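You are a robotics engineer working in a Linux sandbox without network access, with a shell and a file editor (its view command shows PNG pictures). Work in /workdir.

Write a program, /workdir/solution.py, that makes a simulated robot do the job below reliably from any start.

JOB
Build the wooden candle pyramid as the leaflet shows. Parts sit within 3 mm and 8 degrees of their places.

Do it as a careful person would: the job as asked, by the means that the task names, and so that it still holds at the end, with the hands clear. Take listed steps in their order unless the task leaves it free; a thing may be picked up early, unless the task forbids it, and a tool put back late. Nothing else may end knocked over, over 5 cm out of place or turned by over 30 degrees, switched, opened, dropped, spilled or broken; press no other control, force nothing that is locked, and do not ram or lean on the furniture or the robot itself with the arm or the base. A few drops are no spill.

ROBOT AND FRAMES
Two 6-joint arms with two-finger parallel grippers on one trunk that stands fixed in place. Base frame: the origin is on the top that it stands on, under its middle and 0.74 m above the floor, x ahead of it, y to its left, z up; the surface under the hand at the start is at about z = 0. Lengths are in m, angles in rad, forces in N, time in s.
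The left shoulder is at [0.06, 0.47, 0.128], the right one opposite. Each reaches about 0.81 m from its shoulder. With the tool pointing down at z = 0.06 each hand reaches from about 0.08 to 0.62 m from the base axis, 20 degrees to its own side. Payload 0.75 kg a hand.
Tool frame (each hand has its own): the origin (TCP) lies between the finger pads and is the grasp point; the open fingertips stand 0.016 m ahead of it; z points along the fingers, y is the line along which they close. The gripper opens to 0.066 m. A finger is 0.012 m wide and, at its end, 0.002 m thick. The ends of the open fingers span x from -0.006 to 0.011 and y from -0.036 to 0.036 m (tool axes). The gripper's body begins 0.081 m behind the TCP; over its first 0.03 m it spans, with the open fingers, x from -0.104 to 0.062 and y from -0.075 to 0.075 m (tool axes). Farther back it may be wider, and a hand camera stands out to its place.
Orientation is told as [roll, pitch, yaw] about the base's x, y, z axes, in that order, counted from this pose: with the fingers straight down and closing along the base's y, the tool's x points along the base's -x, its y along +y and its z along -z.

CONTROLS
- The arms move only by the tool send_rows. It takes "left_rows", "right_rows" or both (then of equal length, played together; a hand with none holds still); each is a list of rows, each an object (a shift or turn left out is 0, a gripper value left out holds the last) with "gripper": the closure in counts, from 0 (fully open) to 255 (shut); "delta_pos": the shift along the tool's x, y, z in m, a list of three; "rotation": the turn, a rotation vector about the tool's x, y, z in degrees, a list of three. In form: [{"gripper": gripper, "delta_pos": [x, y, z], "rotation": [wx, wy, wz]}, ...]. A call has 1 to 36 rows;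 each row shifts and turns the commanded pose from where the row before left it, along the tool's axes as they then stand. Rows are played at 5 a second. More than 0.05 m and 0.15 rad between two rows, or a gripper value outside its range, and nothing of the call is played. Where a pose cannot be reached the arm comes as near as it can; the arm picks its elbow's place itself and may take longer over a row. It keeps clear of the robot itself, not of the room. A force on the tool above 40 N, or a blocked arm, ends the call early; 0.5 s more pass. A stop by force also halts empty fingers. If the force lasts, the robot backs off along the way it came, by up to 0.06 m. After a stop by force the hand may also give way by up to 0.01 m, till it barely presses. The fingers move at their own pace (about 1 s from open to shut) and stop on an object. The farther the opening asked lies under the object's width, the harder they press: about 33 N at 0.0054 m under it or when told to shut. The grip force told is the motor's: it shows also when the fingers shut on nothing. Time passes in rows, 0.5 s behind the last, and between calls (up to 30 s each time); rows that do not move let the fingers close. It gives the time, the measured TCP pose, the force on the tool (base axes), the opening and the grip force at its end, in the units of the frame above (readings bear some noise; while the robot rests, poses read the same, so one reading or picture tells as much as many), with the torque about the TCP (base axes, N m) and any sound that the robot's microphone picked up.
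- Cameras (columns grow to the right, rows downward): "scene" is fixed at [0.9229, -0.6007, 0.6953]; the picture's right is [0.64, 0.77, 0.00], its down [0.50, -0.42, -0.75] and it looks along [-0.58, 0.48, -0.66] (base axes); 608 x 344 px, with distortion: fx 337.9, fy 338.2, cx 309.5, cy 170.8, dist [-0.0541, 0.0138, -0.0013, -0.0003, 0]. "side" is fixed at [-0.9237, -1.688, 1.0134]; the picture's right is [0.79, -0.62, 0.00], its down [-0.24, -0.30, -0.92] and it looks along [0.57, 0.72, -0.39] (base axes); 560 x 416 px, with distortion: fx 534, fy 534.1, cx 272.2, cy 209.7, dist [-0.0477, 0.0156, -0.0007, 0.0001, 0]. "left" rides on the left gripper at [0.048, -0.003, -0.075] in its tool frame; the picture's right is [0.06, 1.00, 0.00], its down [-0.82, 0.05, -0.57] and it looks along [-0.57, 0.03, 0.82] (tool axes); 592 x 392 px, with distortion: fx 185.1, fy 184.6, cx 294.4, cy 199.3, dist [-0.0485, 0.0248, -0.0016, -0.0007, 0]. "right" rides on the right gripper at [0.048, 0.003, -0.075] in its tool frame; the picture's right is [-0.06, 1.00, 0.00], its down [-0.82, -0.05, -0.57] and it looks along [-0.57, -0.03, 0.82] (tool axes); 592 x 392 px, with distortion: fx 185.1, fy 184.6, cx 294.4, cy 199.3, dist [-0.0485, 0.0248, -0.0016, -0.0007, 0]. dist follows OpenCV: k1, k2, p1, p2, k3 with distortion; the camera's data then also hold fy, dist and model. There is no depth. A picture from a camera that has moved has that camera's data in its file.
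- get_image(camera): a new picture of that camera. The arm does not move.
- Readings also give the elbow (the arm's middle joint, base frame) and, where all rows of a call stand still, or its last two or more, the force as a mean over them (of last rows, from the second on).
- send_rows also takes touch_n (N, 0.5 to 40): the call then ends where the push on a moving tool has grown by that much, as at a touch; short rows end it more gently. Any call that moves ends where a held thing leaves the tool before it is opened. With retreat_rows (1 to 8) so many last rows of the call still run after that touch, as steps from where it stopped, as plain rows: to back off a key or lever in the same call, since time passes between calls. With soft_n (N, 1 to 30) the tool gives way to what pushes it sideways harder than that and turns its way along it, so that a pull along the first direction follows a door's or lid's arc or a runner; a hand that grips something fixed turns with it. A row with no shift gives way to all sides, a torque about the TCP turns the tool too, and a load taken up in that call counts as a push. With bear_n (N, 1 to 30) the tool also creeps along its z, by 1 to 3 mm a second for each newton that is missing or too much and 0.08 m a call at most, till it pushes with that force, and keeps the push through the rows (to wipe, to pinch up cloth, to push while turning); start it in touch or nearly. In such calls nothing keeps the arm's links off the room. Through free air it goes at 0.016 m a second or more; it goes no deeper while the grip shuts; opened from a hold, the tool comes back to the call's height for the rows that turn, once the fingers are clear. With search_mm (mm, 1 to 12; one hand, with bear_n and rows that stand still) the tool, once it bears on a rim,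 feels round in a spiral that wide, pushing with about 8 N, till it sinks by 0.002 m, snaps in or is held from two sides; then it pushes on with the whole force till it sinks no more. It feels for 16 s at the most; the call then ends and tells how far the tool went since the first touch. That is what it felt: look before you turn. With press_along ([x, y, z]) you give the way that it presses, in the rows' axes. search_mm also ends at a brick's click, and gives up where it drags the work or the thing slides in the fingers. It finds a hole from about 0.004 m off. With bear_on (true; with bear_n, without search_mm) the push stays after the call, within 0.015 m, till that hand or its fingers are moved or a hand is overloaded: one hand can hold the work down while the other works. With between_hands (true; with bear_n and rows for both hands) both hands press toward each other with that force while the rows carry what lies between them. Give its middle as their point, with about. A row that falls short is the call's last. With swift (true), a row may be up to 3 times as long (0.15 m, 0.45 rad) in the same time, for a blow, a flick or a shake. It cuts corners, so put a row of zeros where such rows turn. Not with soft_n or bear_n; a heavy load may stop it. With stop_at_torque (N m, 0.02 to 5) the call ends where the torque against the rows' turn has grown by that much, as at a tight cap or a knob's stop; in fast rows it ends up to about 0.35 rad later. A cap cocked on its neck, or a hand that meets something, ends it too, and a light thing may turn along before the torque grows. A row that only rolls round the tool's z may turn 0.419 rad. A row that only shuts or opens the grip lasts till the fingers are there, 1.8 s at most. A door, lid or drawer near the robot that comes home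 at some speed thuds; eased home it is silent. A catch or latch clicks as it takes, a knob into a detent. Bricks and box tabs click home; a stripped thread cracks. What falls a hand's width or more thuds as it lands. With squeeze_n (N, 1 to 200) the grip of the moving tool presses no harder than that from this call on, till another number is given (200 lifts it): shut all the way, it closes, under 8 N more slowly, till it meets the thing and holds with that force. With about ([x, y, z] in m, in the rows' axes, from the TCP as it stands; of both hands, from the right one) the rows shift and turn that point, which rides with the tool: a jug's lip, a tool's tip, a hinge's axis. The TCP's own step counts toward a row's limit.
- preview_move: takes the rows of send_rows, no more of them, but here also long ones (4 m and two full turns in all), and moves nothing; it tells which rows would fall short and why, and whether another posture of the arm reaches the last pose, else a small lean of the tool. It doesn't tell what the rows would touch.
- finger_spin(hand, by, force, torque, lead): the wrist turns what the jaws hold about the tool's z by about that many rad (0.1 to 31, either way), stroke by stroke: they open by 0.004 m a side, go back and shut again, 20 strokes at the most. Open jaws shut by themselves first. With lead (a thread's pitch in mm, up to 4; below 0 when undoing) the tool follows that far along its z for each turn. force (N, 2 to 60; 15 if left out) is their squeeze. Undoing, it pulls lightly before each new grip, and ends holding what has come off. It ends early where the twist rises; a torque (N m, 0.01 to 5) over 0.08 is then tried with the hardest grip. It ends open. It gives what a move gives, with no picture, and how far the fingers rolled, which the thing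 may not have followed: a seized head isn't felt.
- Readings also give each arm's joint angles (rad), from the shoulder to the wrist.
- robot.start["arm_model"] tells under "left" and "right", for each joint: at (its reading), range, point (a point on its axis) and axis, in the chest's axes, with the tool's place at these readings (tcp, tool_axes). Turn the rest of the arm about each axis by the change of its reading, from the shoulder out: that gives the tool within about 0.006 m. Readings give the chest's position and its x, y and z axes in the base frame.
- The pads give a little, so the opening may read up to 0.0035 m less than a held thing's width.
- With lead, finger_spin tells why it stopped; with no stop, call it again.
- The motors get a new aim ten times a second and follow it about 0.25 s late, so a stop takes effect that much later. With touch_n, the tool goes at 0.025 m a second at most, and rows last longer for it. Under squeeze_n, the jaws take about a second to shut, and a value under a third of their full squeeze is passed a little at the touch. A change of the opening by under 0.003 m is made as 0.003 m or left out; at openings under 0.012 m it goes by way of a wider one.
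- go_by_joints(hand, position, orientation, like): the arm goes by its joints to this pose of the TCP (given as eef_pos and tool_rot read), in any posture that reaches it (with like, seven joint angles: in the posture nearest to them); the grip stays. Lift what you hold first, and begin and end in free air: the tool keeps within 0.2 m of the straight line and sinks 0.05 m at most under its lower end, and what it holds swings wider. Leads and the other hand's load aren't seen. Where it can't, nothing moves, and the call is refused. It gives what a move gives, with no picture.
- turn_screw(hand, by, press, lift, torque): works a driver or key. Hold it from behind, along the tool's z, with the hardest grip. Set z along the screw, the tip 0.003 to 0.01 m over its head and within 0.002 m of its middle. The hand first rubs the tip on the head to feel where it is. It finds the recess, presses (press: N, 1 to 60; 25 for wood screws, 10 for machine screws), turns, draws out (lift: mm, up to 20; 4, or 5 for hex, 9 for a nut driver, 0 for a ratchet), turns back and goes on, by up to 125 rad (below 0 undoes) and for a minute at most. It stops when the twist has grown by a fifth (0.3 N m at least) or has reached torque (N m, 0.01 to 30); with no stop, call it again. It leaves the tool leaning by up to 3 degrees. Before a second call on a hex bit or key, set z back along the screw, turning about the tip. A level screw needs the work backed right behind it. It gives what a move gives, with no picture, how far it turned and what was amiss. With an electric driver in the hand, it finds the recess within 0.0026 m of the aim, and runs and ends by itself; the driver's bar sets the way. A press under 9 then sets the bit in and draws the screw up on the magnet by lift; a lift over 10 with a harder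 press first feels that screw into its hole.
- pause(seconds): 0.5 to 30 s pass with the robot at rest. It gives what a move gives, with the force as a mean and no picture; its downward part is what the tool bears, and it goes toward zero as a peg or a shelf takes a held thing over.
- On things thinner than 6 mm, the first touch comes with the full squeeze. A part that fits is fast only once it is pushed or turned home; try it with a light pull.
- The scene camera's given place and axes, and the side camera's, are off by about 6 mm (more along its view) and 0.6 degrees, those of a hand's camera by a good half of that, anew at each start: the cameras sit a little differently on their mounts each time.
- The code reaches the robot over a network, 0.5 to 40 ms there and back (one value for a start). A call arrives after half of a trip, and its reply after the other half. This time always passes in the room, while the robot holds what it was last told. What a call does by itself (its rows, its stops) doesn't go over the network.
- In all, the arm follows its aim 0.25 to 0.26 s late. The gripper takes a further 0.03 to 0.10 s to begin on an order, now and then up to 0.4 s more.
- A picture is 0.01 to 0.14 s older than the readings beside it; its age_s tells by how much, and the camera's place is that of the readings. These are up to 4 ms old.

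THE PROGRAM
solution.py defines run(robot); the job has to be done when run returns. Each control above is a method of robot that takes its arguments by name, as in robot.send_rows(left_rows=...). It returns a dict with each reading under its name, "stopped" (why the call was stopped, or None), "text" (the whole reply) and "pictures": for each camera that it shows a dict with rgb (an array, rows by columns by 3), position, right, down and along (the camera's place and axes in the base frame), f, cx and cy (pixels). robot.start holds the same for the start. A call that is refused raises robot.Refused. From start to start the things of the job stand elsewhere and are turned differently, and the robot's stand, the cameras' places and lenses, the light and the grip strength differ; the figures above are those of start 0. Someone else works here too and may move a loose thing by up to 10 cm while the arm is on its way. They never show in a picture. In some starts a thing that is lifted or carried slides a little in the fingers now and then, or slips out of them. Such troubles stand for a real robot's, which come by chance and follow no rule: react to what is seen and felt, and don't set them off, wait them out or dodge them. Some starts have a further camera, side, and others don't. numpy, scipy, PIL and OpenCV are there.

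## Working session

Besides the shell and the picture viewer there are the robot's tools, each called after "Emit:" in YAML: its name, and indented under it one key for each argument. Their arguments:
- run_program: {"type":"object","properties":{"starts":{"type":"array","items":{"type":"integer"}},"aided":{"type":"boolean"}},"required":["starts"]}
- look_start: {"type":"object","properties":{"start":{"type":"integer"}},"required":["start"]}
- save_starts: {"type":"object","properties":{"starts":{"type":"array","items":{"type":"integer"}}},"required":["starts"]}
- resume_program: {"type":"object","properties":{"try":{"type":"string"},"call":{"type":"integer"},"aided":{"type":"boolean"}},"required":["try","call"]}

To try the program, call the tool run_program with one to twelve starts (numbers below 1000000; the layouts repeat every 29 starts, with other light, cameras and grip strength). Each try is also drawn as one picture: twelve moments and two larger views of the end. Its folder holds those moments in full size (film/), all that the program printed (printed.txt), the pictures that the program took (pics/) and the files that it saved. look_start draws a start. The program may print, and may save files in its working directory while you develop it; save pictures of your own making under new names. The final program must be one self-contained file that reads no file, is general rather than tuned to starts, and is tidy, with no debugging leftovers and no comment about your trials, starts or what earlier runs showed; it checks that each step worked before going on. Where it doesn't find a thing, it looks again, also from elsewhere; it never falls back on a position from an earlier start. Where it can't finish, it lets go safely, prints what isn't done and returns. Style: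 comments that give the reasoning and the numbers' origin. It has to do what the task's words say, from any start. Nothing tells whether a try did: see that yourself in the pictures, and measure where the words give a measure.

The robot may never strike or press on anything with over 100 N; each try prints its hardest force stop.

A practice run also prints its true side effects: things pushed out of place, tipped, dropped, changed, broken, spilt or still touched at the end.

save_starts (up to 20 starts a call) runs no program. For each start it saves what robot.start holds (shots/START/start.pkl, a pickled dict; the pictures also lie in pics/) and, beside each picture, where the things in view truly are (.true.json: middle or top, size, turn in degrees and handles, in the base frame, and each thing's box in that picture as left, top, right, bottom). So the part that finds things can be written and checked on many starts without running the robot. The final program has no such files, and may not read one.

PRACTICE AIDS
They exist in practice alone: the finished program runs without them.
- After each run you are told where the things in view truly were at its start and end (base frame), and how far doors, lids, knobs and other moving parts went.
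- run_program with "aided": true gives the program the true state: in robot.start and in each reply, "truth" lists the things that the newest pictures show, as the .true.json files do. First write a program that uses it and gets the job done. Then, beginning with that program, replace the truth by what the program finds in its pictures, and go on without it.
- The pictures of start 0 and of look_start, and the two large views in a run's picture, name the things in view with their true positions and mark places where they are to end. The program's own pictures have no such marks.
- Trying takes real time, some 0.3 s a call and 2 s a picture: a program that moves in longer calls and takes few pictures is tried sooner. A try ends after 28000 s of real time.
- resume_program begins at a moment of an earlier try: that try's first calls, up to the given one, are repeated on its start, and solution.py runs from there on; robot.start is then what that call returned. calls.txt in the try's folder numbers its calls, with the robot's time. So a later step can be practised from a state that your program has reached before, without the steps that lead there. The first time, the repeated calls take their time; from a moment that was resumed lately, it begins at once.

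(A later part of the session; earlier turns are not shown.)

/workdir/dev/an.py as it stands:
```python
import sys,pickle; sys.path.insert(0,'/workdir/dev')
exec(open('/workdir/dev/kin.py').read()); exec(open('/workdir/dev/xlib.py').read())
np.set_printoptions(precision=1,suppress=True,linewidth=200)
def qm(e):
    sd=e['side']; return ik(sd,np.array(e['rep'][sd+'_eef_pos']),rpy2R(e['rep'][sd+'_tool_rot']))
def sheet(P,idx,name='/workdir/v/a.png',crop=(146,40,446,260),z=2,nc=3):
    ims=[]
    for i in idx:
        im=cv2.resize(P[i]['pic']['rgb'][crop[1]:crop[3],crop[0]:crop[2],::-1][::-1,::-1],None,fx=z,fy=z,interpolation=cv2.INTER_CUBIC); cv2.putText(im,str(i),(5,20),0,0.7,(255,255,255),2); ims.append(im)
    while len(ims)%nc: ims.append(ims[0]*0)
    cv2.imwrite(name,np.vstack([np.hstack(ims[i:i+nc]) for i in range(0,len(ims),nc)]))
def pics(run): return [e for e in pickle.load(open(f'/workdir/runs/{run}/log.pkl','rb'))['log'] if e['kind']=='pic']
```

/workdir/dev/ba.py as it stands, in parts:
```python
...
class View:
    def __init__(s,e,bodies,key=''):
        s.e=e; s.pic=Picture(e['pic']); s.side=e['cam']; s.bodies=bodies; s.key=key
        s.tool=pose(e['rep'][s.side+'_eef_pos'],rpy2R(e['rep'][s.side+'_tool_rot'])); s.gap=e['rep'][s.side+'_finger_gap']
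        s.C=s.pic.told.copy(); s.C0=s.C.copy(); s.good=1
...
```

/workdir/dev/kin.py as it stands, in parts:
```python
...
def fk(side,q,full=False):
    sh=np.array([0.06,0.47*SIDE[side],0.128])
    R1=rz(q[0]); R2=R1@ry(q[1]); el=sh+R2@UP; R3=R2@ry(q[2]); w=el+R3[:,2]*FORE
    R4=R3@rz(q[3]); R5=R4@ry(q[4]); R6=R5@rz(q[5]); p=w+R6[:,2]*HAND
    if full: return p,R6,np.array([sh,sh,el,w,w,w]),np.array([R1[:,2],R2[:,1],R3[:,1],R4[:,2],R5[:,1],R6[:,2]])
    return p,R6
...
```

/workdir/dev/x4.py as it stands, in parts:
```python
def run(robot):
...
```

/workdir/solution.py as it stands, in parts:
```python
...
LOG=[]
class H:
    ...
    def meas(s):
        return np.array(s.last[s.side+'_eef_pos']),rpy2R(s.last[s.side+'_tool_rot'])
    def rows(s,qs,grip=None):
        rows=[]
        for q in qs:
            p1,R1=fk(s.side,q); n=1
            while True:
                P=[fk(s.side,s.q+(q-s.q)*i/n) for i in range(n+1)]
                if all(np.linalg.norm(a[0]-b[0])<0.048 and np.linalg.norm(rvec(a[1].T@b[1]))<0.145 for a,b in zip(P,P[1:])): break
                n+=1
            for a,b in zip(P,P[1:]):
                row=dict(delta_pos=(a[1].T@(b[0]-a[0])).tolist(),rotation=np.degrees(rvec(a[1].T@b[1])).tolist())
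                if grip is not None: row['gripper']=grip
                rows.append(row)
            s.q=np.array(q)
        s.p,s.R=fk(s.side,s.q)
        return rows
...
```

Emit:
run_program:
  starts: [0,17,8]
  aided: true

```text
start 0: the program ran to its end; ended at 274 s after 198 calls; force stops 0; side effects: none; picture: runs/009_start0/film.png
truly, at the start (base frame, m): pyramid base middle [0.336, 0.025, 0.016], turned -92.0 degrees; wooden pillar middle [0.383, 0.437, 0.069], turned -55.0 degrees; red candle middle [0.333, 0.403, 0.043], turned -55.0 degrees; wooden pillar middle [0.417, 0.387, 0.069], turned -55.0 degrees; red candle middle [0.367, 0.353, 0.043], turned -55.0 degrees; wooden pillar middle [0.451, 0.338, 0.069], turned -55.0 degrees; red candle middle [0.401, 0.304, 0.043], turned -55.0 degrees; pyramid turntable middle [0.055, 0.179, 0.075], turned -84.0 degrees; little fir tree middle [0.468, 0.21, 0.026], turned 101.0 degrees; little snowman middle [0.169, 0.22, 0.026], turned -24.0 degrees; little bell middle [0.088, 0.264, 0.024], turned 156.0 degrees; three-armed yoke middle [0.3, -0.179, 0.007], turned -89.0 degrees; vane hub middle [0.228, -0.411, 0.024], turned -108.0 degrees; wooden vane middle [0.45, -0.125, 0.026], turned 0.0 degrees; wooden vane middle [0.56, -0.209, 0.011], turned -40.0 degrees; wooden vane middle [0.591, -0.29, 0.011], turned -24.0 degrees
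truly, at the end (base frame, m): pyramid base middle [0.336, 0.025, 0.016], turned -92.0 degrees; wooden pillar middle [0.383, 0.437, 0.069], turned -55.0 degrees; red candle middle [0.333, 0.403, 0.043], turned -55.0 degrees; wooden pillar middle [0.417, 0.387, 0.069], turned -55.0 degrees; red candle middle [0.367, 0.353, 0.043], turned -55.0 degrees; wooden pillar middle [0.451, 0.338, 0.069], turned -55.0 degrees; red candle middle [0.401, 0.304, 0.043], turned -55.0 degrees; pyramid turntable middle [0.055, 0.179, 0.075], turned -84.0 degrees; little fir tree middle [0.468, 0.21, 0.026], turned 101.0 degrees; little snowman middle [0.169, 0.22, 0.026], turned -24.0 degrees; little bell middle [0.088, 0.264, 0.024], turned 156.0 degrees; three-armed yoke middle [0.3, -0.179, 0.007], turned -89.0 degrees; vane hub middle [0.228, -0.411, 0.024], turned -108.0 degrees; wooden vane middle [0.45, -0.125, 0.026], turned 0.0 degrees; wooden vane middle [0.56, -0.209, 0.011], turned -40.0 degrees; wooden vane middle [0.591, -0.29, 0.011], turned -24.0 degrees

start 17: the program ran to its end; ended at 275 s after 198 calls; force stops 0; side effects: none; picture: runs/009_start17/film.png
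truly, at the start (base frame, m): pyramid base middle [0.29, 0.047, 0.016], turned -90.0 degrees; wooden pillar middle [0.456, 0.395, 0.069], turned -81.0 degrees; red candle middle [0.397, 0.386, 0.043], turned -81.0 degrees; wooden pillar middle [0.465, 0.336, 0.069], turned -81.0 degrees; red candle middle [0.406, 0.327, 0.043], turned -81.0 degrees; wooden pillar middle [0.474, 0.277, 0.069], turned -81.0 degrees; red candle middle [0.415, 0.268, 0.043], turned -81.0 degrees; pyramid turntable middle [0.303, 0.219, 0.075], turned 91.0 degrees; little fir tree middle [0.43, 0.151, 0.026], turned 67.0 degrees; little snowman middle [0.261, 0.361, 0.026], turned 93.0 degrees; little bell middle [0.306, 0.505, 0.024], turned -53.0 degrees; three-armed yoke middle [0.303, -0.205, 0.007], turned -85.0 degrees; vane hub middle [0.263, -0.345, 0.024], turned -179.0 degrees; wooden vane middle [0.468, -0.105, 0.026], turned -1.0 degrees; wooden vane middle [0.559, -0.265, 0.011], turned -36.0 degrees; wooden vane middle [0.068, -0.215, 0.011], turned -146.0 degrees
truly, at the end (base frame, m): pyramid base middle [0.29, 0.047, 0.016], turned -90.0 degrees; wooden pillar middle [0.456, 0.395, 0.069], turned -81.0 degrees; red candle middle [0.397, 0.386, 0.043], turned -81.0 degrees; wooden pillar middle [0.465, 0.336, 0.069], turned -81.0 degrees; red candle middle [0.406, 0.327, 0.043], turned -81.0 degrees; wooden pillar middle [0.474, 0.277, 0.069], turned -81.0 degrees; red candle middle [0.415, 0.268, 0.043], turned -81.0 degrees; pyramid turntable middle [0.303, 0.219, 0.075], turned 91.0 degrees; little fir tree middle [0.43, 0.151, 0.026], turned 67.0 degrees; little snowman middle [0.261, 0.361, 0.026], turned 93.0 degrees; little bell middle [0.306, 0.505,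 0.024], turned -53.0 degrees; three-armed yoke middle [0.303, -0.205, 0.007], turned -85.0 degrees; vane hub middle [0.263, -0.345, 0.024], turned -179.0 degrees; wooden vane middle [0.468, -0.105, 0.026], turned -1.0 degrees; wooden vane middle [0.559, -0.265, 0.011], turned -36.0 degrees; wooden vane middle [0.068, -0.215, 0.011], turned -146.0 degrees

start 8: the program ran to its end; ended at 274 s after 198 calls; force stops 0; side effects: none; picture: runs/009_start8/film.png
truly, at the start (base frame, m): pyramid base middle [0.365, 0.017, 0.016], turned -94.0 degrees; wooden pillar middle [0.404, 0.377, 0.069], turned -85.0 degrees; red candle middle [0.344, 0.372, 0.043], turned -85.0 degrees; wooden pillar middle [0.409, 0.317, 0.069], turned -85.0 degrees; red candle middle [0.349, 0.312, 0.043], turned -85.0 degrees; wooden pillar middle [0.414, 0.258, 0.069], turned -85.0 degrees; red candle middle [0.354, 0.253, 0.043], turned -85.0 degrees; pyramid turntable middle [0.15, 0.112, 0.075], turned 94.0 degrees; little fir tree middle [0.504, 0.347, 0.026], turned -96.0 degrees; little snowman middle [0.214, 0.211, 0.026], turned -110.0 degrees; little bell middle [0.272, 0.22, 0.024], turned 121.0 degrees; three-armed yoke middle [0.3, -0.185, 0.007], turned -90.0 degrees; vane hub middle [0.288, -0.318, 0.024], turned 163.0 degrees; wooden vane middle [0.21, -0.434, 0.011], turned -177.0 degrees; wooden vane middle [0.415, -0.438, 0.011], turned 167.0 degrees; wooden vane middle [0.505, -0.24, 0.011], turned 65.0 degrees
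truly, at the end (base frame, m): pyramid base middle [0.365, 0.017, 0.016], turned -94.0 degrees; wooden pillar middle [0.404, 0.377, 0.069], turned -85.0 degrees; red candle middle [0.344, 0.372, 0.043], turned -85.0 degrees; wooden pillar middle [0.409, 0.317, 0.069], turned -85.0 degrees; red candle middle [0.349, 0.312, 0.043], turned -85.0 degrees; wooden pillar middle [0.414, 0.258, 0.069], turned -85.0 degrees; red candle middle [0.354, 0.253, 0.043], turned -85.0 degrees; pyramid turntable middle [0.15, 0.112, 0.075], turned 94.0 degrees; little fir tree middle [0.504, 0.347, 0.026], turned -96.0 degrees; little snowman middle [0.214, 0.211, 0.026], turned -110.0 degrees; little bell middle [0.272, 0.22, 0.024], turned 121.0 degrees; three-armed yoke middle [0.3, -0.185, 0.007], turned -90.0 degrees; vane hub middle [0.288, -0.318, 0.024], turned 163.0 degrees; wooden vane middle [0.21, -0.434, 0.011], turned -177.0 degrees; wooden vane middle [0.415, -0.438, 0.011], turned 167.0 degrees; wooden vane middle [0.505, -0.24, 0.011], turned 65.0 degrees
```

```bash
cd /workdir; cat > dev/m6.py <<'E'
exec(open('/workdir/dev/an.py').read())
def grav(sd,q):
    p,R,o,ax=fk(sd,q,True); g=np.array([0,0,-9.81])
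    m=[(0.8,(o[1]+o[2])/2,1),(0.75,(o[2]+o[3])/2,2),(0.9,o[3]+R[:,2]*0.09+R[:,0]*0.005,5)]
    return np.array([sum(mm*np.cross(c-o[j],g)@ax[j] for mm,c,top in m if top>=j) for j in range(6)])
for run in('009_start0','009_start17','009_start8'):
  L=pickle.load(open(f'/workdir/runs/{run}/log.pkl','rb'))['log']
  for sd in('left','right'):
    E=[e for e in L if e['side']==sd and e['tag']=='step']
    D=np.array([qm(e)-e['q'] for e in E])*1e3; S=np.array([e['dir'] for e in E]); T=np.array([grav(sd,e['q']) for e in E])
    o=[]
    for j in range(6):
        A=np.c_[np.ones(len(D)),-S[:,j]]
        if j in(1,2,4): A=np.c_[A,T[:,j]-T[:,j].mean(),-S[:,j]*(T[:,j]-T[:,j].mean())]
        x=np.linalg.lstsq(A,D[:,j],rcond=None)[0]; o.append(f'{x} s{(A@x-D[:,j]).std():.1f}')
    print(run[4:],sd,' '.join(o))
    if run=='009_start0':
      print(T.mean(0),T.std(0))
      for e in L:
        if e['side']==sd and e['tag'] in('sync','hold1','hold8','pause') and sd=='left': print('   ',e['tag'],(qm(e)-e['q'])*1e3,(np.array(e['rep'][sd+'_eef_pos'])-fk(sd,e['q'])[0])*1e3,e['rep'][sd+'_ft_force'])
E
python3 dev/m6.py
```

```text
start0 left [0.1 2.2] s2.7 [12.6 13.6  3.2  1.6] s2.3 [ 7.7  7.   6.1 -6.6] s2.8 [-0.1  3. ] s3.1 [ 1.1  4.3 -3.3 -1.7] s3.0 [-0.9  3.1] s3.8
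[ 0.   3.7  3.9 -0.   0.2 -0. ] [0.  1.3 0.1 0.1 0.1 0. ]
    sync [-0.5  5.4 12.9  1.5 -1.8 -0.2] [-0.4  0.6 -6.2] [-4.3, 7.2, -4.5]
    hold1 [-4.4 12.1 18.  -3.9 -2.6  3.2] [-2.5 -0.5 -9.5] [0.9, -0.3, -3.3]
    hold1 [-3.  10.7 18.  -3.3 -3.2  4.5] [-2.3 -0.1 -9.1] [-0.5, -0.3, -3.0]
    hold1 [-3.  10.6 17.  -3.4 -2.2  4.7] [-2.3 -0.1 -8.8] [0.6, -0.6, -2.8]
    hold1 [-2.7 10.9 16.2 -3.5 -1.7  5.1] [-2.2 -0.1 -8.6] [2.3, -1.3, -2.4]
    hold1 [-3.5  9.7 16.8 -1.9 -2.4  3. ] [-2.2 -0.  -8.4] [1.1, -0.4, -1.7]
    hold1 [-1.7  8.9 16.6 -4.3 -2.8  5.7] [-2.2 -0.  -8.2] [1.3, -0.7, -2.3]
    hold1 [-1.4  9.2 15.7 -4.5 -2.3  6.1] [-2.1 -0.  -8. ] [1.4, -0.9, -2.8]
    hold1 [-2.8  8.2 15.8 -3.  -2.9  4.4] [-2.1 -0.1 -7.7] [0.6, -0.8, -0.7]
    hold1 [-2.5  8.5 15.  -3.1 -2.4  4.8] [-2.  -0.1 -7.5] [1.0, -0.7, -1.5]
    hold1 [-2.5  8.5 14.6 -3.1 -2.   4.9] [-2.  -0.1 -7.4] [0.8, -1.2, -1.0]
    hold1 [-2.5  8.4 14.  -3.2 -1.4  5. ] [-2.  -0.1 -7.2] [1.5, -1.3, -1.2]
    hold1 [-1.9  9.  12.6 -3.4 -0.7  5.8] [-1.8 -0.1 -6.9] [1.6, -1.5, -2.4]
    hold8 [-3.1  8.6 11.8 -2.   0.3  2.6] [-1.8 -0.1 -6.5] [0.8, -0.3, -1.3]
    hold8 [-0.   7.8 11.6 -3.9  0.2  6.2] [-1.7  0.3 -6.3] [0.7, -0.5, -0.6]
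    hold8 [-1.   6.6 11.8 -2.5 -0.4  5. ] [-1.7  0.3 -6. ] [1.0, -0.4, -0.8]
    hold8 [-0.6  6.3 11.3 -2.7  0.3  5.6] [-1.7  0.4 -5.8] [0.7, -1.0, -0.3]
    hold8 [-0.7  6.8 11.  -2.7  0.1  5.5] [-1.6  0.3 -5.8] [2.3, -0.4, -0.4]
    hold8 [-1.3  5.5 11.6 -1.5 -0.8  4.7] [-1.6  0.4 -5.6] [1.5, -1.2, 0.2]
    hold8 [-1.4  6.3 10.2 -1.4  1.   2.7] [-1.6  0.4 -5.4] [0.7, -0.4, -0.1]
    hold8 [-1.   6.1 10.  -1.6  1.4  3.3] [-1.6  0.5 -5.3] [1.5, -1.2, -0.4]
    pause [-1.7  5.9  9.4 -1.4  2.2  2.7] [-1.7  0.4 -5.1] [1.3, -0.3, -0.5]
    pause [-2.2  4.6 10.4 -0.1  1.   1.8] [-1.7  0.5 -5. ] [1.1, -0.3, 0.5]
    pause [-0.4  3.9 10.5 -2.5  0.2  4.4] [-1.7  0.5 -4.9] [1.7, -1.0, 0.0]
    pause [ 0.1  3.7 10.3 -2.7  0.5  5. ] [-1.7  0.6 -4.8] [0.6, 0.1, 0.5]
start0 right [0.3 2.9] s2.6 [16.  14.8  2.8  1.6] s2.5 [ 5.7  7.7  1.6 -0.5] s3.0 [-0.2  2.4] s3.6 [2.6 3.5 2.6 2.1] s3.2 [0.3 2.1] s4.2
[ 0.   4.3  3.9 -0.   0.2  0. ] [0.  1.3 0.2 0.1 0.2 0. ]
start17 left [0.8 1.6] s2.0 [13.1 13.8  2.8  1.6] s2.4 [ 7.6  7.5  7.9 -0.1] s2.8 [-0.4  3.2] s2.6 [ 0.2  2.7 -2.5  2.1] s2.9 [0.8 3.5] s3.6
start17 right [-0.2  2.1] s2.4 [16.5 15.6  2.8  1.6] s2.9 [ 6.2  8.  -0.1 -0.1] s2.9 [0.4 1.8] s3.1 [ 2.3  4.2  4.1 -0.9] s3.3 [0.2 2.7] s3.9
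start8 left [-0.1  2.9] s2.1 [12.6 14.7  3.   1.7] s2.2 [ 7.8  6.4  8.3 -4.6] s2.8 [0.4 2.2] s2.9 [ 1.1  3.6 -4.   2.7] s2.9 [-0.4  3.1] s4.1
start8 right [0.4 2.8] s2.4 [16.5 15.5  2.5  1.6] s2.2 [ 5.8  6.6 -1.7 -2.3] s3.0 [-0.2  3. ] s3.1 [ 2.4  3.8  3.5 -4.6] s2.8 [0.7 3.1] s3.8
```

```bash
mkdir -p /workdir/src; cd /workdir
cat > src/00_head.py <<'E'
"""Builds the wooden candle pyramid with two soft arms and their hand cameras."""
import os

for _pool in ("OPENBLAS_NUM_THREADS", "OMP_NUM_THREADS"):
    os.environ.setdefault(_pool, "1")  # the matrices here are small; threads only cost time

import cv2
import numpy as np
from scipy.spatial import ConvexHull, cKDTree
from scipy.spatial.transform import Rotation

cv2.setNumThreads(1)
MM = 1e-3
DEG = np.pi / 180
UP = np.array([0.0, 0.0, 1.0])


class Trouble(Exception):
    """A step did not work out; the message says which."""


# ---------------------------------------------------------------------------- poses (4 x 4)

def pose(p=(0, 0, 0), R=np.eye(3)):
    p, R = np.asarray(p, float), np.asarray(R, float)
    T = np.zeros(np.broadcast_shapes(p.shape[:-1], R.shape[:-2]) + (4, 4))
    T[..., :3, :3], T[..., :3, 3], T[..., 3, 3] = R, p, 1
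    return T


def shift(x=0.0, y=0.0, z=0.0):
    return pose(np.stack(np.broadcast_arrays(x, y, z), -1))


def turn(axis, angle):
    """Turn about the x, y or z axis (0, 1, 2); the angle may be an array."""
    T = pose(np.zeros(np.shape(angle) + (3,)))
    i, j = (axis + 1) % 3, (axis + 2) % 3
    T[..., i, i] = T[..., j, j] = np.cos(angle)
    T[..., j, i] = np.sin(angle)
    T[..., i, j] = -T[..., j, i]
    return T


def inv(T):
    R = np.swapaxes(T[..., :3, :3], -1, -2)
    return pose(-(R @ T[..., :3, 3:])[..., 0], R)


def apply(T, P):
    return P @ np.swapaxes(T[..., :3, :3], -1, -2) + (T[:3, 3] if T.ndim == 2 else T[..., None, :3, 3])


def unit(v):
    return v / np.maximum(np.linalg.norm(v, axis=-1, keepdims=True), 1e-12)


def motion(d):
    """The pose for six numbers: a shift and a rotation vector."""
    d = np.asarray(d, float)
    return pose(d[..., :3], Rotation.from_rotvec(d[..., 3:]).as_matrix())


def change(A, B):
    """The six numbers that lead from pose A to pose B, in A's axes."""
    D = inv(A) @ B
    return np.concatenate([D[..., :3, 3], Rotation.from_matrix(D[..., :3, :3]).as_rotvec()], -1)


def heading(T):
    return np.arctan2(T[1, 0], T[0, 0])


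def lean(T):
    """Angle between a pose's z axis and the vertical."""
    return np.arccos(np.clip(T[..., 2, 2], -1, 1))


E
cat > src/30_arm.py <<'E'
# ---------------------------------------------------------------------------- arms

# Link lengths and joint ranges from robot.start["arm_model"]; the ranges keep a margin, and the
# wrist stays bent one way, so that each pose has a single posture.
UPPER, FORE, HAND = np.array([0.05955, 0.0, 0.3]), 0.3, 0.1997
LOWEST = np.array([-3.0, -1.7, 0.45, -2.6, 0.22, -2.95])
HIGHEST = np.array([3.0, 1.15, 2.95, 2.6, 2.1, 2.95])
FINGERS_DOWN = np.diag([-1.0, 1.0, -1.0, 1.0])  # the tool at roll = pitch = yaw = 0
# The hand cameras on their mounts as the task tells them (shift, rotation vector).
MOUNTS = {"left": motion([0.048, -0.0029, -0.0747, -0.4901, -0.4620, 1.4593]),
          "right": motion([0.048, 0.0029, -0.0747, -0.4688, -0.4981, 1.5739])}


class Arm:
    """One arm: its kinematics, what is known of their errors, and its motion.

    Joint vectors q are always in terms of the readings. hand(q) is where the fingers then truly are."""

    def __init__(self, robot, side):
        self.robot, self.side = robot, side
        self.sign = 1.0 if side == "left" else -1.0
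        self.shoulder = np.array([0.06, 0.47 * self.sign, 0.128])
        self.eye = MOUNTS[side]     # the camera in the fingers' frame
        self.local = np.eye(4)      # what the last look showed of the error that remains at this place
        self.held = None
        self.trim = np.zeros(6)
        self.calibrate(np.zeros(18))
        self.read(robot.start)
        self.aim = self.q

    def frames(self, q):
        """Elbow, wrist and tool poses of the ideal arm."""
        elbow = pose(self.shoulder) @ turn(2, q[..., 0]) @ turn(1, q[..., 1]) @ pose(UPPER) @ turn(1, q[..., 2])
        wrist = elbow @ shift(z=FORE) @ turn(2, q[..., 3]) @ turn(1, q[..., 4])
        return elbow, wrist, wrist @ turn(2, q[..., 5]) @ shift(z=HAND)

    def tool(self, q):
        return self.frames(q)[2]

    def inverse(self, T):
        """Joints of the ideal arm for tool poses; NaN out of reach."""
        w = T[..., :3, 3] - HAND * T[..., :3, 2] - self.shoulder
        out, upper, rake = np.hypot(w[..., 0], w[..., 1]), np.linalg.norm(UPPER), np.arctan2(UPPER[0], UPPER[2])
        c = (out ** 2 + w[..., 2] ** 2 - upper ** 2 - FORE ** 2) / (2 * upper * FORE)
        bend = np.arccos(np.where(np.abs(c) <= 1, c, np.nan))
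        q0 = np.arctan2(w[..., 1], w[..., 0])
        q1 = np.arctan2(out, w[..., 2]) - np.arctan2(FORE * np.sin(bend), upper + FORE * c) - rake
        M = turn(1, -q1 - bend - rake) @ turn(2, -q0) @ T
        return np.stack([q0, q1, bend + rake, np.arctan2(M[..., 1, 2], M[..., 0, 2]),
                         np.arccos(np.clip(M[..., 2, 2], -1, 1)), np.arctan2(M[..., 2, 1], -M[..., 2, 0])], -1)

    def calibrate(self, errors):
        """errors: the joints' zeros, the seat of the arm's foot and the seat of the camera (6 each)."""
        self.errors, self.zeros = errors, errors[:6]
        self.foot = pose(self.shoulder) @ motion(errors[6:12]) @ pose(-self.shoulder)
        self.mount = self.eye @ motion(errors[12:])

    def camera(self, q):
        return self.foot @ self.tool(q + self.zeros) @ self.mount

    def hand(self, q=None):
        return self.local @ self.camera(self.q if q is None else q) @ inv(self.eye)

    def joints(self, H):
        """Readings at which the fingers are at the poses H; NaN where the arm can't get there."""
        q = self.inverse(inv(self.local @ self.foot) @ H @ (self.eye @ inv(self.mount))) - self.zeros
        return np.where(((q > LOWEST) & (q < HIGHEST)).all(-1, keepdims=True), q, np.nan)

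    def read(self, reply):
        R = Rotation.from_euler("xyz", reply[self.side + "_tool_rot"]).as_matrix()
        self.q = self.inverse(pose(reply[self.side + "_eef_pos"], R) @ FINGERS_DOWN)
        self.gap = reply[self.side + "_finger_gap"]
        self.force = np.array(reply[self.side + "_ft_force"])

    def order(self, q, way):
        """What to command so that the joints come to q, moving in the directions `way` (-1 to 1 each).

        Each joint sags under its load and sticks within a band of friction. Both were measured by stepping
        to and fro at many postures: in mrad, with the shoulder's load in N m from the links' weights."""
        elbow, wrist, tool = (np.einsum("...i,...i", T[..., :2, 3] - self.shoulder[:2], turn(2, q[..., 0])[..., :2, 0])
                              for T in self.frames(q))
        load = (7.6 * elbow + 8.5 * wrist + 4.0 * tool)[..., None]
        shoulder = np.eye(6)[1]
        sag = np.array([0, 1.5, 6.8, 0, 1.5, 0]) + 3.2 * load * shoulder
        band = np.array([2.3, 8.2, 7.2, 2.6, 3.6, 3.0]) + 1.6 * np.abs(load) * shoulder
        return q + (band * way - sag) * 1e-3 + self.trim

    def sync(self):
        """Make the robot's commanded pose a known one, the one that holds the arm where it is."""
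        self.trim = np.zeros(6)
        self.aim = self.order(self.q, 0)
        T = self.tool(self.aim) @ FINGERS_DOWN
        self.read(self.robot.go_by_joints(hand=self.side, position=T[:3, 3].tolist(),
                                          orientation=Rotation.from_matrix(T[:3, :3]).as_euler("xyz").tolist()))

    def send(self, aims, grip=None, **options):
        """Play joint aims as rows. False if the robot cut them short."""
        for first in range(0, len(aims), 36):
            part = aims[first:first + 36]
            T = self.tool(np.vstack([self.aim, part]))
            rows = [{"delta_pos": d[:3].tolist(), "rotation": (d[3:] / DEG).tolist()} for d in change(T[:-1], T[1:])]
            if grip is not None:
                rows[0]["gripper"] = grip
            reply = self.robot.send_rows(**{self.side + "_rows": rows}, **options)
            self.read(reply)
            self.aim = part[-1]
            if reply["stopped"] or "out of reach" in reply["text"] or "would meet" in reply["text"]:
                self.sync()
                return False
        return True


E
cat > mk <<'E'
#!/bin/bash
cd /workdir; cat src/*.py "$@" > solution.py
E
chmod +x mk
cat > dev/x5.py <<'E'
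import pickle
def run(robot):
    rng=np.random.default_rng(1); LOG=[]
    A=Arm(robot,'left'); A.sync(); g=1
    def path(q1,n,hold=1,relax=True):
        q0=A.q; t=np.arange(1,n+1)/n; Q=q0+t[:,None]*(q1-q0); w=np.clip((q1-q0)/0.0015,-1,1)
        aims=list(A.order(Q,w))+[A.order(q1,w)]*hold+([A.order(q1,0)] if relax else [])
        A.send(np.array(aims))
    def err(q): return change(A.tool(q)@inv(pose(R=A.tool(q)[:3,:3])),A.tool(A.q)@inv(pose(R=A.tool(q)[:3,:3])))*1e3
    path(A.joints(pose([0.33,0.15,0.25])@FINGERS_DOWN),12)
    for k in range(12):
        while True:
            p=np.array([rng.uniform(0.22,0.42),g*rng.uniform(0.0,0.2),rng.uniform(0.21,0.24)]); h=np.arctan2(p[1]-0.47*g,p[0]-0.06)
            Hh=pose(p)@turn(2,h+rng.uniform(-0.7,0.7))@turn(1,-rng.uniform(0.3,0.7))@FINGERS_DOWN; q=A.joints(Hh)
            if np.isfinite(q).all(): break
        A.trim=np.zeros(6); path(q,16); LOG.append((k,'go',err(q),A.q-q))
        gain=(0,0.5,1)[k%3]; relax=k%6<3
        for j in range(6):
            A.trim=A.trim+gain*(q-A.q)*np.array([1,.5,.7,1,1,1]); path(q,1,1,relax); LOG.append((k,f'settle{gain}{relax}',err(q),A.q-q))
        for n in(2,8,4):
            q0=A.q; q2=A.joints(shift(z=-0.008)@A.hand()); path(q2,n,1,relax); LOG.append((k,f'down{n}',err(q2),A.q-q2))
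            q2=A.joints(shift(z=0.008)@A.hand()); path(q2,n,1,relax); LOG.append((k,f'up{n}',err(q2),A.q-q2))
    pickle.dump(LOG,open('log.pkl','wb'))
E
./mk dev/x5.py; python3 - <<'E'
exec(open('/workdir/solution.py').read())
import pickle
class R: start=pickle.load(open('/workdir/shots/0/start.pkl','rb'))
A=Arm(R,'left'); print(A.q,change(A.tool(A.q),A.hand()), A.joints(A.hand())-A.q,(A.order(A.q,0)-A.q)*1e3)
E
```

```text
[-9.11363540e-01  3.37271877e-01  1.08028286e+00  6.02756613e-04
  1.73622989e+00 -9.11232902e-01] [0.00000000e+00 0.00000000e+00 2.77555756e-17 4.64979255e-18
 7.75646493e-18 2.37806370e-18] [-2.22044605e-16  2.22044605e-16 -2.22044605e-16  1.20996962e-16
 -2.22044605e-16 -1.11022302e-16] [  0.         -23.32799136  -6.8          0.          -1.5
   0.        ]
```

Emit:
run_program:
  starts: [0]
  aided: true

```text
start 0: the program ran to its end; ended at 253 s after 158 calls; force stops 0; side effects: none; picture: runs/010_start0/film.png
truly, at the start (base frame, m): pyramid base middle [0.336, 0.025, 0.016], turned -92.0 degrees; wooden pillar middle [0.383, 0.437, 0.069], turned -55.0 degrees; red candle middle [0.333, 0.403, 0.043], turned -55.0 degrees; wooden pillar middle [0.417, 0.387, 0.069], turned -55.0 degrees; red candle middle [0.367, 0.353, 0.043], turned -55.0 degrees; wooden pillar middle [0.451, 0.338, 0.069], turned -55.0 degrees; red candle middle [0.401, 0.304, 0.043], turned -55.0 degrees; pyramid turntable middle [0.055, 0.179, 0.075], turned -84.0 degrees; little fir tree middle [0.468, 0.21, 0.026], turned 101.0 degrees; little snowman middle [0.169, 0.22, 0.026], turned -24.0 degrees; little bell middle [0.088, 0.264, 0.024], turned 156.0 degrees; three-armed yoke middle [0.3, -0.179, 0.007], turned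 -89.0 degrees; vane hub middle [0.228, -0.411, 0.024], turned -108.0 degrees; wooden vane middle [0.45, -0.125, 0.026], turned 0.0 degrees; wooden vane middle [0.56, -0.209, 0.011], turned -40.0 degrees; wooden vane middle [0.591, -0.29, 0.011], turned -24.0 degrees
truly, at the end (base frame, m): pyramid base middle [0.336, 0.025, 0.016], turned -92.0 degrees; wooden pillar middle [0.383, 0.437, 0.069], turned -55.0 degrees; red candle middle [0.333, 0.403, 0.043], turned -55.0 degrees; wooden pillar middle [0.417, 0.387, 0.069], turned -55.0 degrees; red candle middle [0.367, 0.353, 0.043], turned -55.0 degrees; wooden pillar middle [0.451, 0.338, 0.069], turned -55.0 degrees; red candle middle [0.401, 0.304, 0.043], turned -55.0 degrees; pyramid turntable middle [0.055, 0.179, 0.075], turned -84.0 degrees; little fir tree middle [0.468, 0.21, 0.026], turned 101.0 degrees; little snowman middle [0.169, 0.22, 0.026], turned -24.0 degrees; little bell middle [0.088, 0.264, 0.024], turned 156.0 degrees; three-armed yoke middle [0.3, -0.179, 0.007], turned -89.0 degrees; vane hub middle [0.228, -0.411, 0.024], turned -108.0 degrees; wooden vane middle [0.45, -0.125, 0.026], turned 0.0 degrees; wooden vane middle [0.56, -0.209, 0.011], turned -40.0 degrees; wooden vane middle [0.591, -0.29, 0.011], turned -24.0 degrees
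```

```bash
cd /workdir; python3 - <<'E'
import pickle,numpy as np
np.set_printoptions(precision=1,suppress=True,linewidth=200)
L=pickle.load(open('runs/010_start0/log.pkl','rb'))
for k,t,e,d in L[:26]: print(k,t,e,d*1e3)
for t in sorted({l[1] for l in L}):
    E=np.array([l[2] for l in L if l[1]==t]); D=np.array([l[3] for l in L if l[1]==t])*1e3; print(t,len(E),E.mean(0),E.std(0),'|',D.mean(0),D.std(0))
E
```

```text
0 go [ 0.4 -1.7 -0.1 -3.8 -0.6 -0. ] [-0.9  3.4 -2.9 -1.  -3.6 -2.1]
0 settle0True [ 0.  -1.  -0.  -1.7  1.1  1.8] [-1.   2.6 -2.9 -1.   0.4 -2.8]
0 settle0True [-0.2 -0.6 -0.1  2.3  2.3  1.5] [-1.4  3.4 -4.  -0.4  4.5 -1.5]
0 settle0True [ 0.3 -0.5 -0.1 -3.1  3.4  3. ] [ 2.   2.1 -2.6 -4.4  0.  -0.5]
0 settle0True [-0.7 -0.3 -0.3 -1.5  2.   0.8] [-0.9 -0.2  0.9 -2.  -0.2 -1.7]
0 settle0True [ 0.1  0.1 -0.  -0.2 -1.2  1.6] [-0.3 -0.2  0.7  1.7 -0.7 -2.5]
0 settle0True [-0.8 -0.5 -0.  -1.1  4.   3.8] [-1.3  1.3 -2.4 -2.9  3.7 -3.9]
0 down2 [-1.9 -0.5 -0.1  2.5  3.6  0.8] [-5.   0.3 -1.1 -0.7  6.4 -4.1]
0 up2 [-1.  -1.   0.   2.4  2.6 -1.2] [-3.6  2.6 -3.6 -0.8  4.9 -0.9]
0 down8 [-1.  -0.2 -1.1 -1.1  4.3 -0.8] [-0.4 -0.1  2.8 -4.3 -1.4  0.6]
0 up8 [-0.7 -0.5  0.6 -4.5  0.8  4. ] [-1.5 -1.4 -0.5 -1.6  0.3 -5.8]
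0 down4 [-0.3 -0.2 -1.4  0.9 -0.2  0.4] [-1.6  1.1  3.5  1.8 -3.1 -3.5]
0 up4 [-0.3 -0.2 -0.1 -3.1 -1.5  1.8] [-1.2 -1.6  2.6  0.9 -3.3 -4.5]
1 go [-0.1 -0.4 -0.6  0.   0.   2.4] [-1.4  1.2  0.6  1.3 -1.7 -4.2]
1 settle0.5True [ 0.1 -0.3 -0.4  0.   0.   2.4] [-0.8  1.3 -0.2  1.1 -1.  -3.5]
1 settle0.5True [ 0.2 -0.  -0.3  1.5  1.4 -4.6] [ 1.4  1.8 -1.5 -2.1  1.5  6.5]
1 settle0.5True [ 0.  -0.2 -0.1  1.3 -1.4  3. ] [-2.   0.9 -0.7  3.6  0.2 -5.6]
1 settle0.5True [-0.3 -0.1  0.2  0.7  0.7  4.4] [-1.7  0.5 -1.5  1.9  2.2 -6.5]
1 settle0.5True [ 0.   0.1  0.2 -1.3  1.4 -3.2] [ 1.9 -0.3 -0.5 -3.6  0.5  5.6]
1 settle0.5True [ 0.4 -0.7  0.5 -0.9 -3.4 -4. ] [-0.8  0.9 -2.1  1.2 -1.7  3.1]
1 down2 [ 0.2 -0.4 -0.5 -2.8  0.1 -0.6] [ 0.8  0.3  1.8 -2.2 -4.2  1.6]
1 up2 [-0.1 -0.3 -0.3 -0.3 -4.1  0.9] [-2.7 -1.   2.8  4.4 -4.4 -4.3]
1 down8 [ 0.  -0.5  0.3 -1.5 -1.4  0. ] [-1.   0.  -0.6  0.5 -1.4 -1.2]
1 up8 [ 0.3  0.4  0.2 -3.1 -5.5  0.6] [-0.  -4.   5.   2.8 -6.8 -1.1]
1 down4 [ 0.8 -0.5  0.3  0.5 -2.1  0.6] [-0.3  2.3 -3.3  2.4  0.2 -1.2]
1 up4 [-0.4 -0.4  0.5 -2.8  0.   1.4] [-1.  -1.1  0.  -0.9 -0.9 -2.4]
down2 12 [-0.1 -0.1  0.1  0.6  0.3  0.1] [0.7 0.3 0.9 2.2 2.5 2.3] | [-0.4  0.5 -1.1  0.1  0.8 -0.1] [1.5 1.6 3.7 2.9 4.7 3.1]
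down4 12 [ 0.2 -0.1 -0.5  0.8 -0.6 -0.3] [0.5 0.4 0.6 1.9 2.2 1.8] | [-0.2  1.1 -0.   0.7 -0.7  0. ] [0.8 1.6 3.  2.6 1.8 2.8]
down8 12 [ 0.1 -0.2 -0.5  1.   0.5  0.1] [0.5 0.6 0.7 1.9 3.1 1.4] | [-0.2  1.8 -1.2  0.2  0.2 -0.1] [1.3 2.3 3.7 2.8 3.3 2.1]
go 12 [ 0.3 -0.6 -0.2 -1.5 -1.2  0.9] [0.7 0.6 0.7 2.7 2.5 2.2] | [-0.8  1.1 -0.2  1.  -3.3 -2.3] [1.8 2.3 1.4 4.1 2.9 3.7]
settle0.5False 12 [-0.1 -0.1  0.1 -1.   0.2  0.1] [0.3 0.4 0.2 2.5 2.8 1.4] | [-0.1 -0.2 -0.  -0.6 -0.6 -0.3] [1.2 0.6 0.7 3.7 2.  2.3]
settle0.5True 12 [-0.1  0.   0.2 -0.1 -0.3  0.2] [0.5 0.5 0.7 1.2 1.5 3.5] | [-0.2 -1.   1.4  0.3 -0.6 -0.4] [1.2 3.6 6.7 2.3 3.7 4.4]
settle0False 12 [ 0.3 -0.1 -0.3  0.8 -1.8 -0.6] [0.4 0.2 1.  1.6 2.1 1.9] | [-0.2  0.9 -0.4  1.2 -0.5  1.1] [1.5 1.9 2.  2.7 1.9 4. ]
settle0True 12 [-0.  -0.2 -0.  -1.5  1.9  2.3] [0.4 0.4 0.3 1.5 1.3 0.9] | [ 0.2  0.6 -0.7 -1.5  0.4 -2.2] [1.2 1.4 2.  1.5 2.1 1.5]
settle1False 12 [-0.1  0.  -0.2 -0.1  1.  -0.5] [0.5 0.3 0.5 3.3 2.5 2. ] | [ 0.5  0.1  0.1 -1.2  0.2  1.1] [2.2 1.2 0.7 5.2 1.9 3.6]
settle1True 12 [-0.1  0.2  0.   0.5  0.1  0.4] [0.5 0.4 0.6 3.1 2.  3.9] | [-0.  -0.3  0.1  0.7  0.6 -0.7] [2.  0.7 1.5 6.8 2.1 7.5]
up2 12 [-0.  -0.2  0.4 -0.3 -0.7 -0.5] [0.6 0.4 1.2 2.3 2.8 3.5] | [-0.6 -0.4 -0.8  0.6 -0.7 -0.2] [2.1 1.9 3.6 5.4 3.6 6.1]
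up4 12 [ 0.3 -0.2  0.2 -1.5 -1.8  0.6] [0.6 0.4 0.6 2.3 2.6 3.3] | [-0.2  0.5 -1.5  1.4 -1.1 -1.6] [1.  4.  8.2 3.4 5.4 4.9]
up8 12 [ 0.  -0.1  0.6 -1.7 -1.4  0.8] [0.6 0.3 0.9 2.6 2.  3. ] | [-0.5 -0.6 -1.1  1.2 -0.4 -1.8] [1.  2.4 5.  3.6 4.2 4.4]
```

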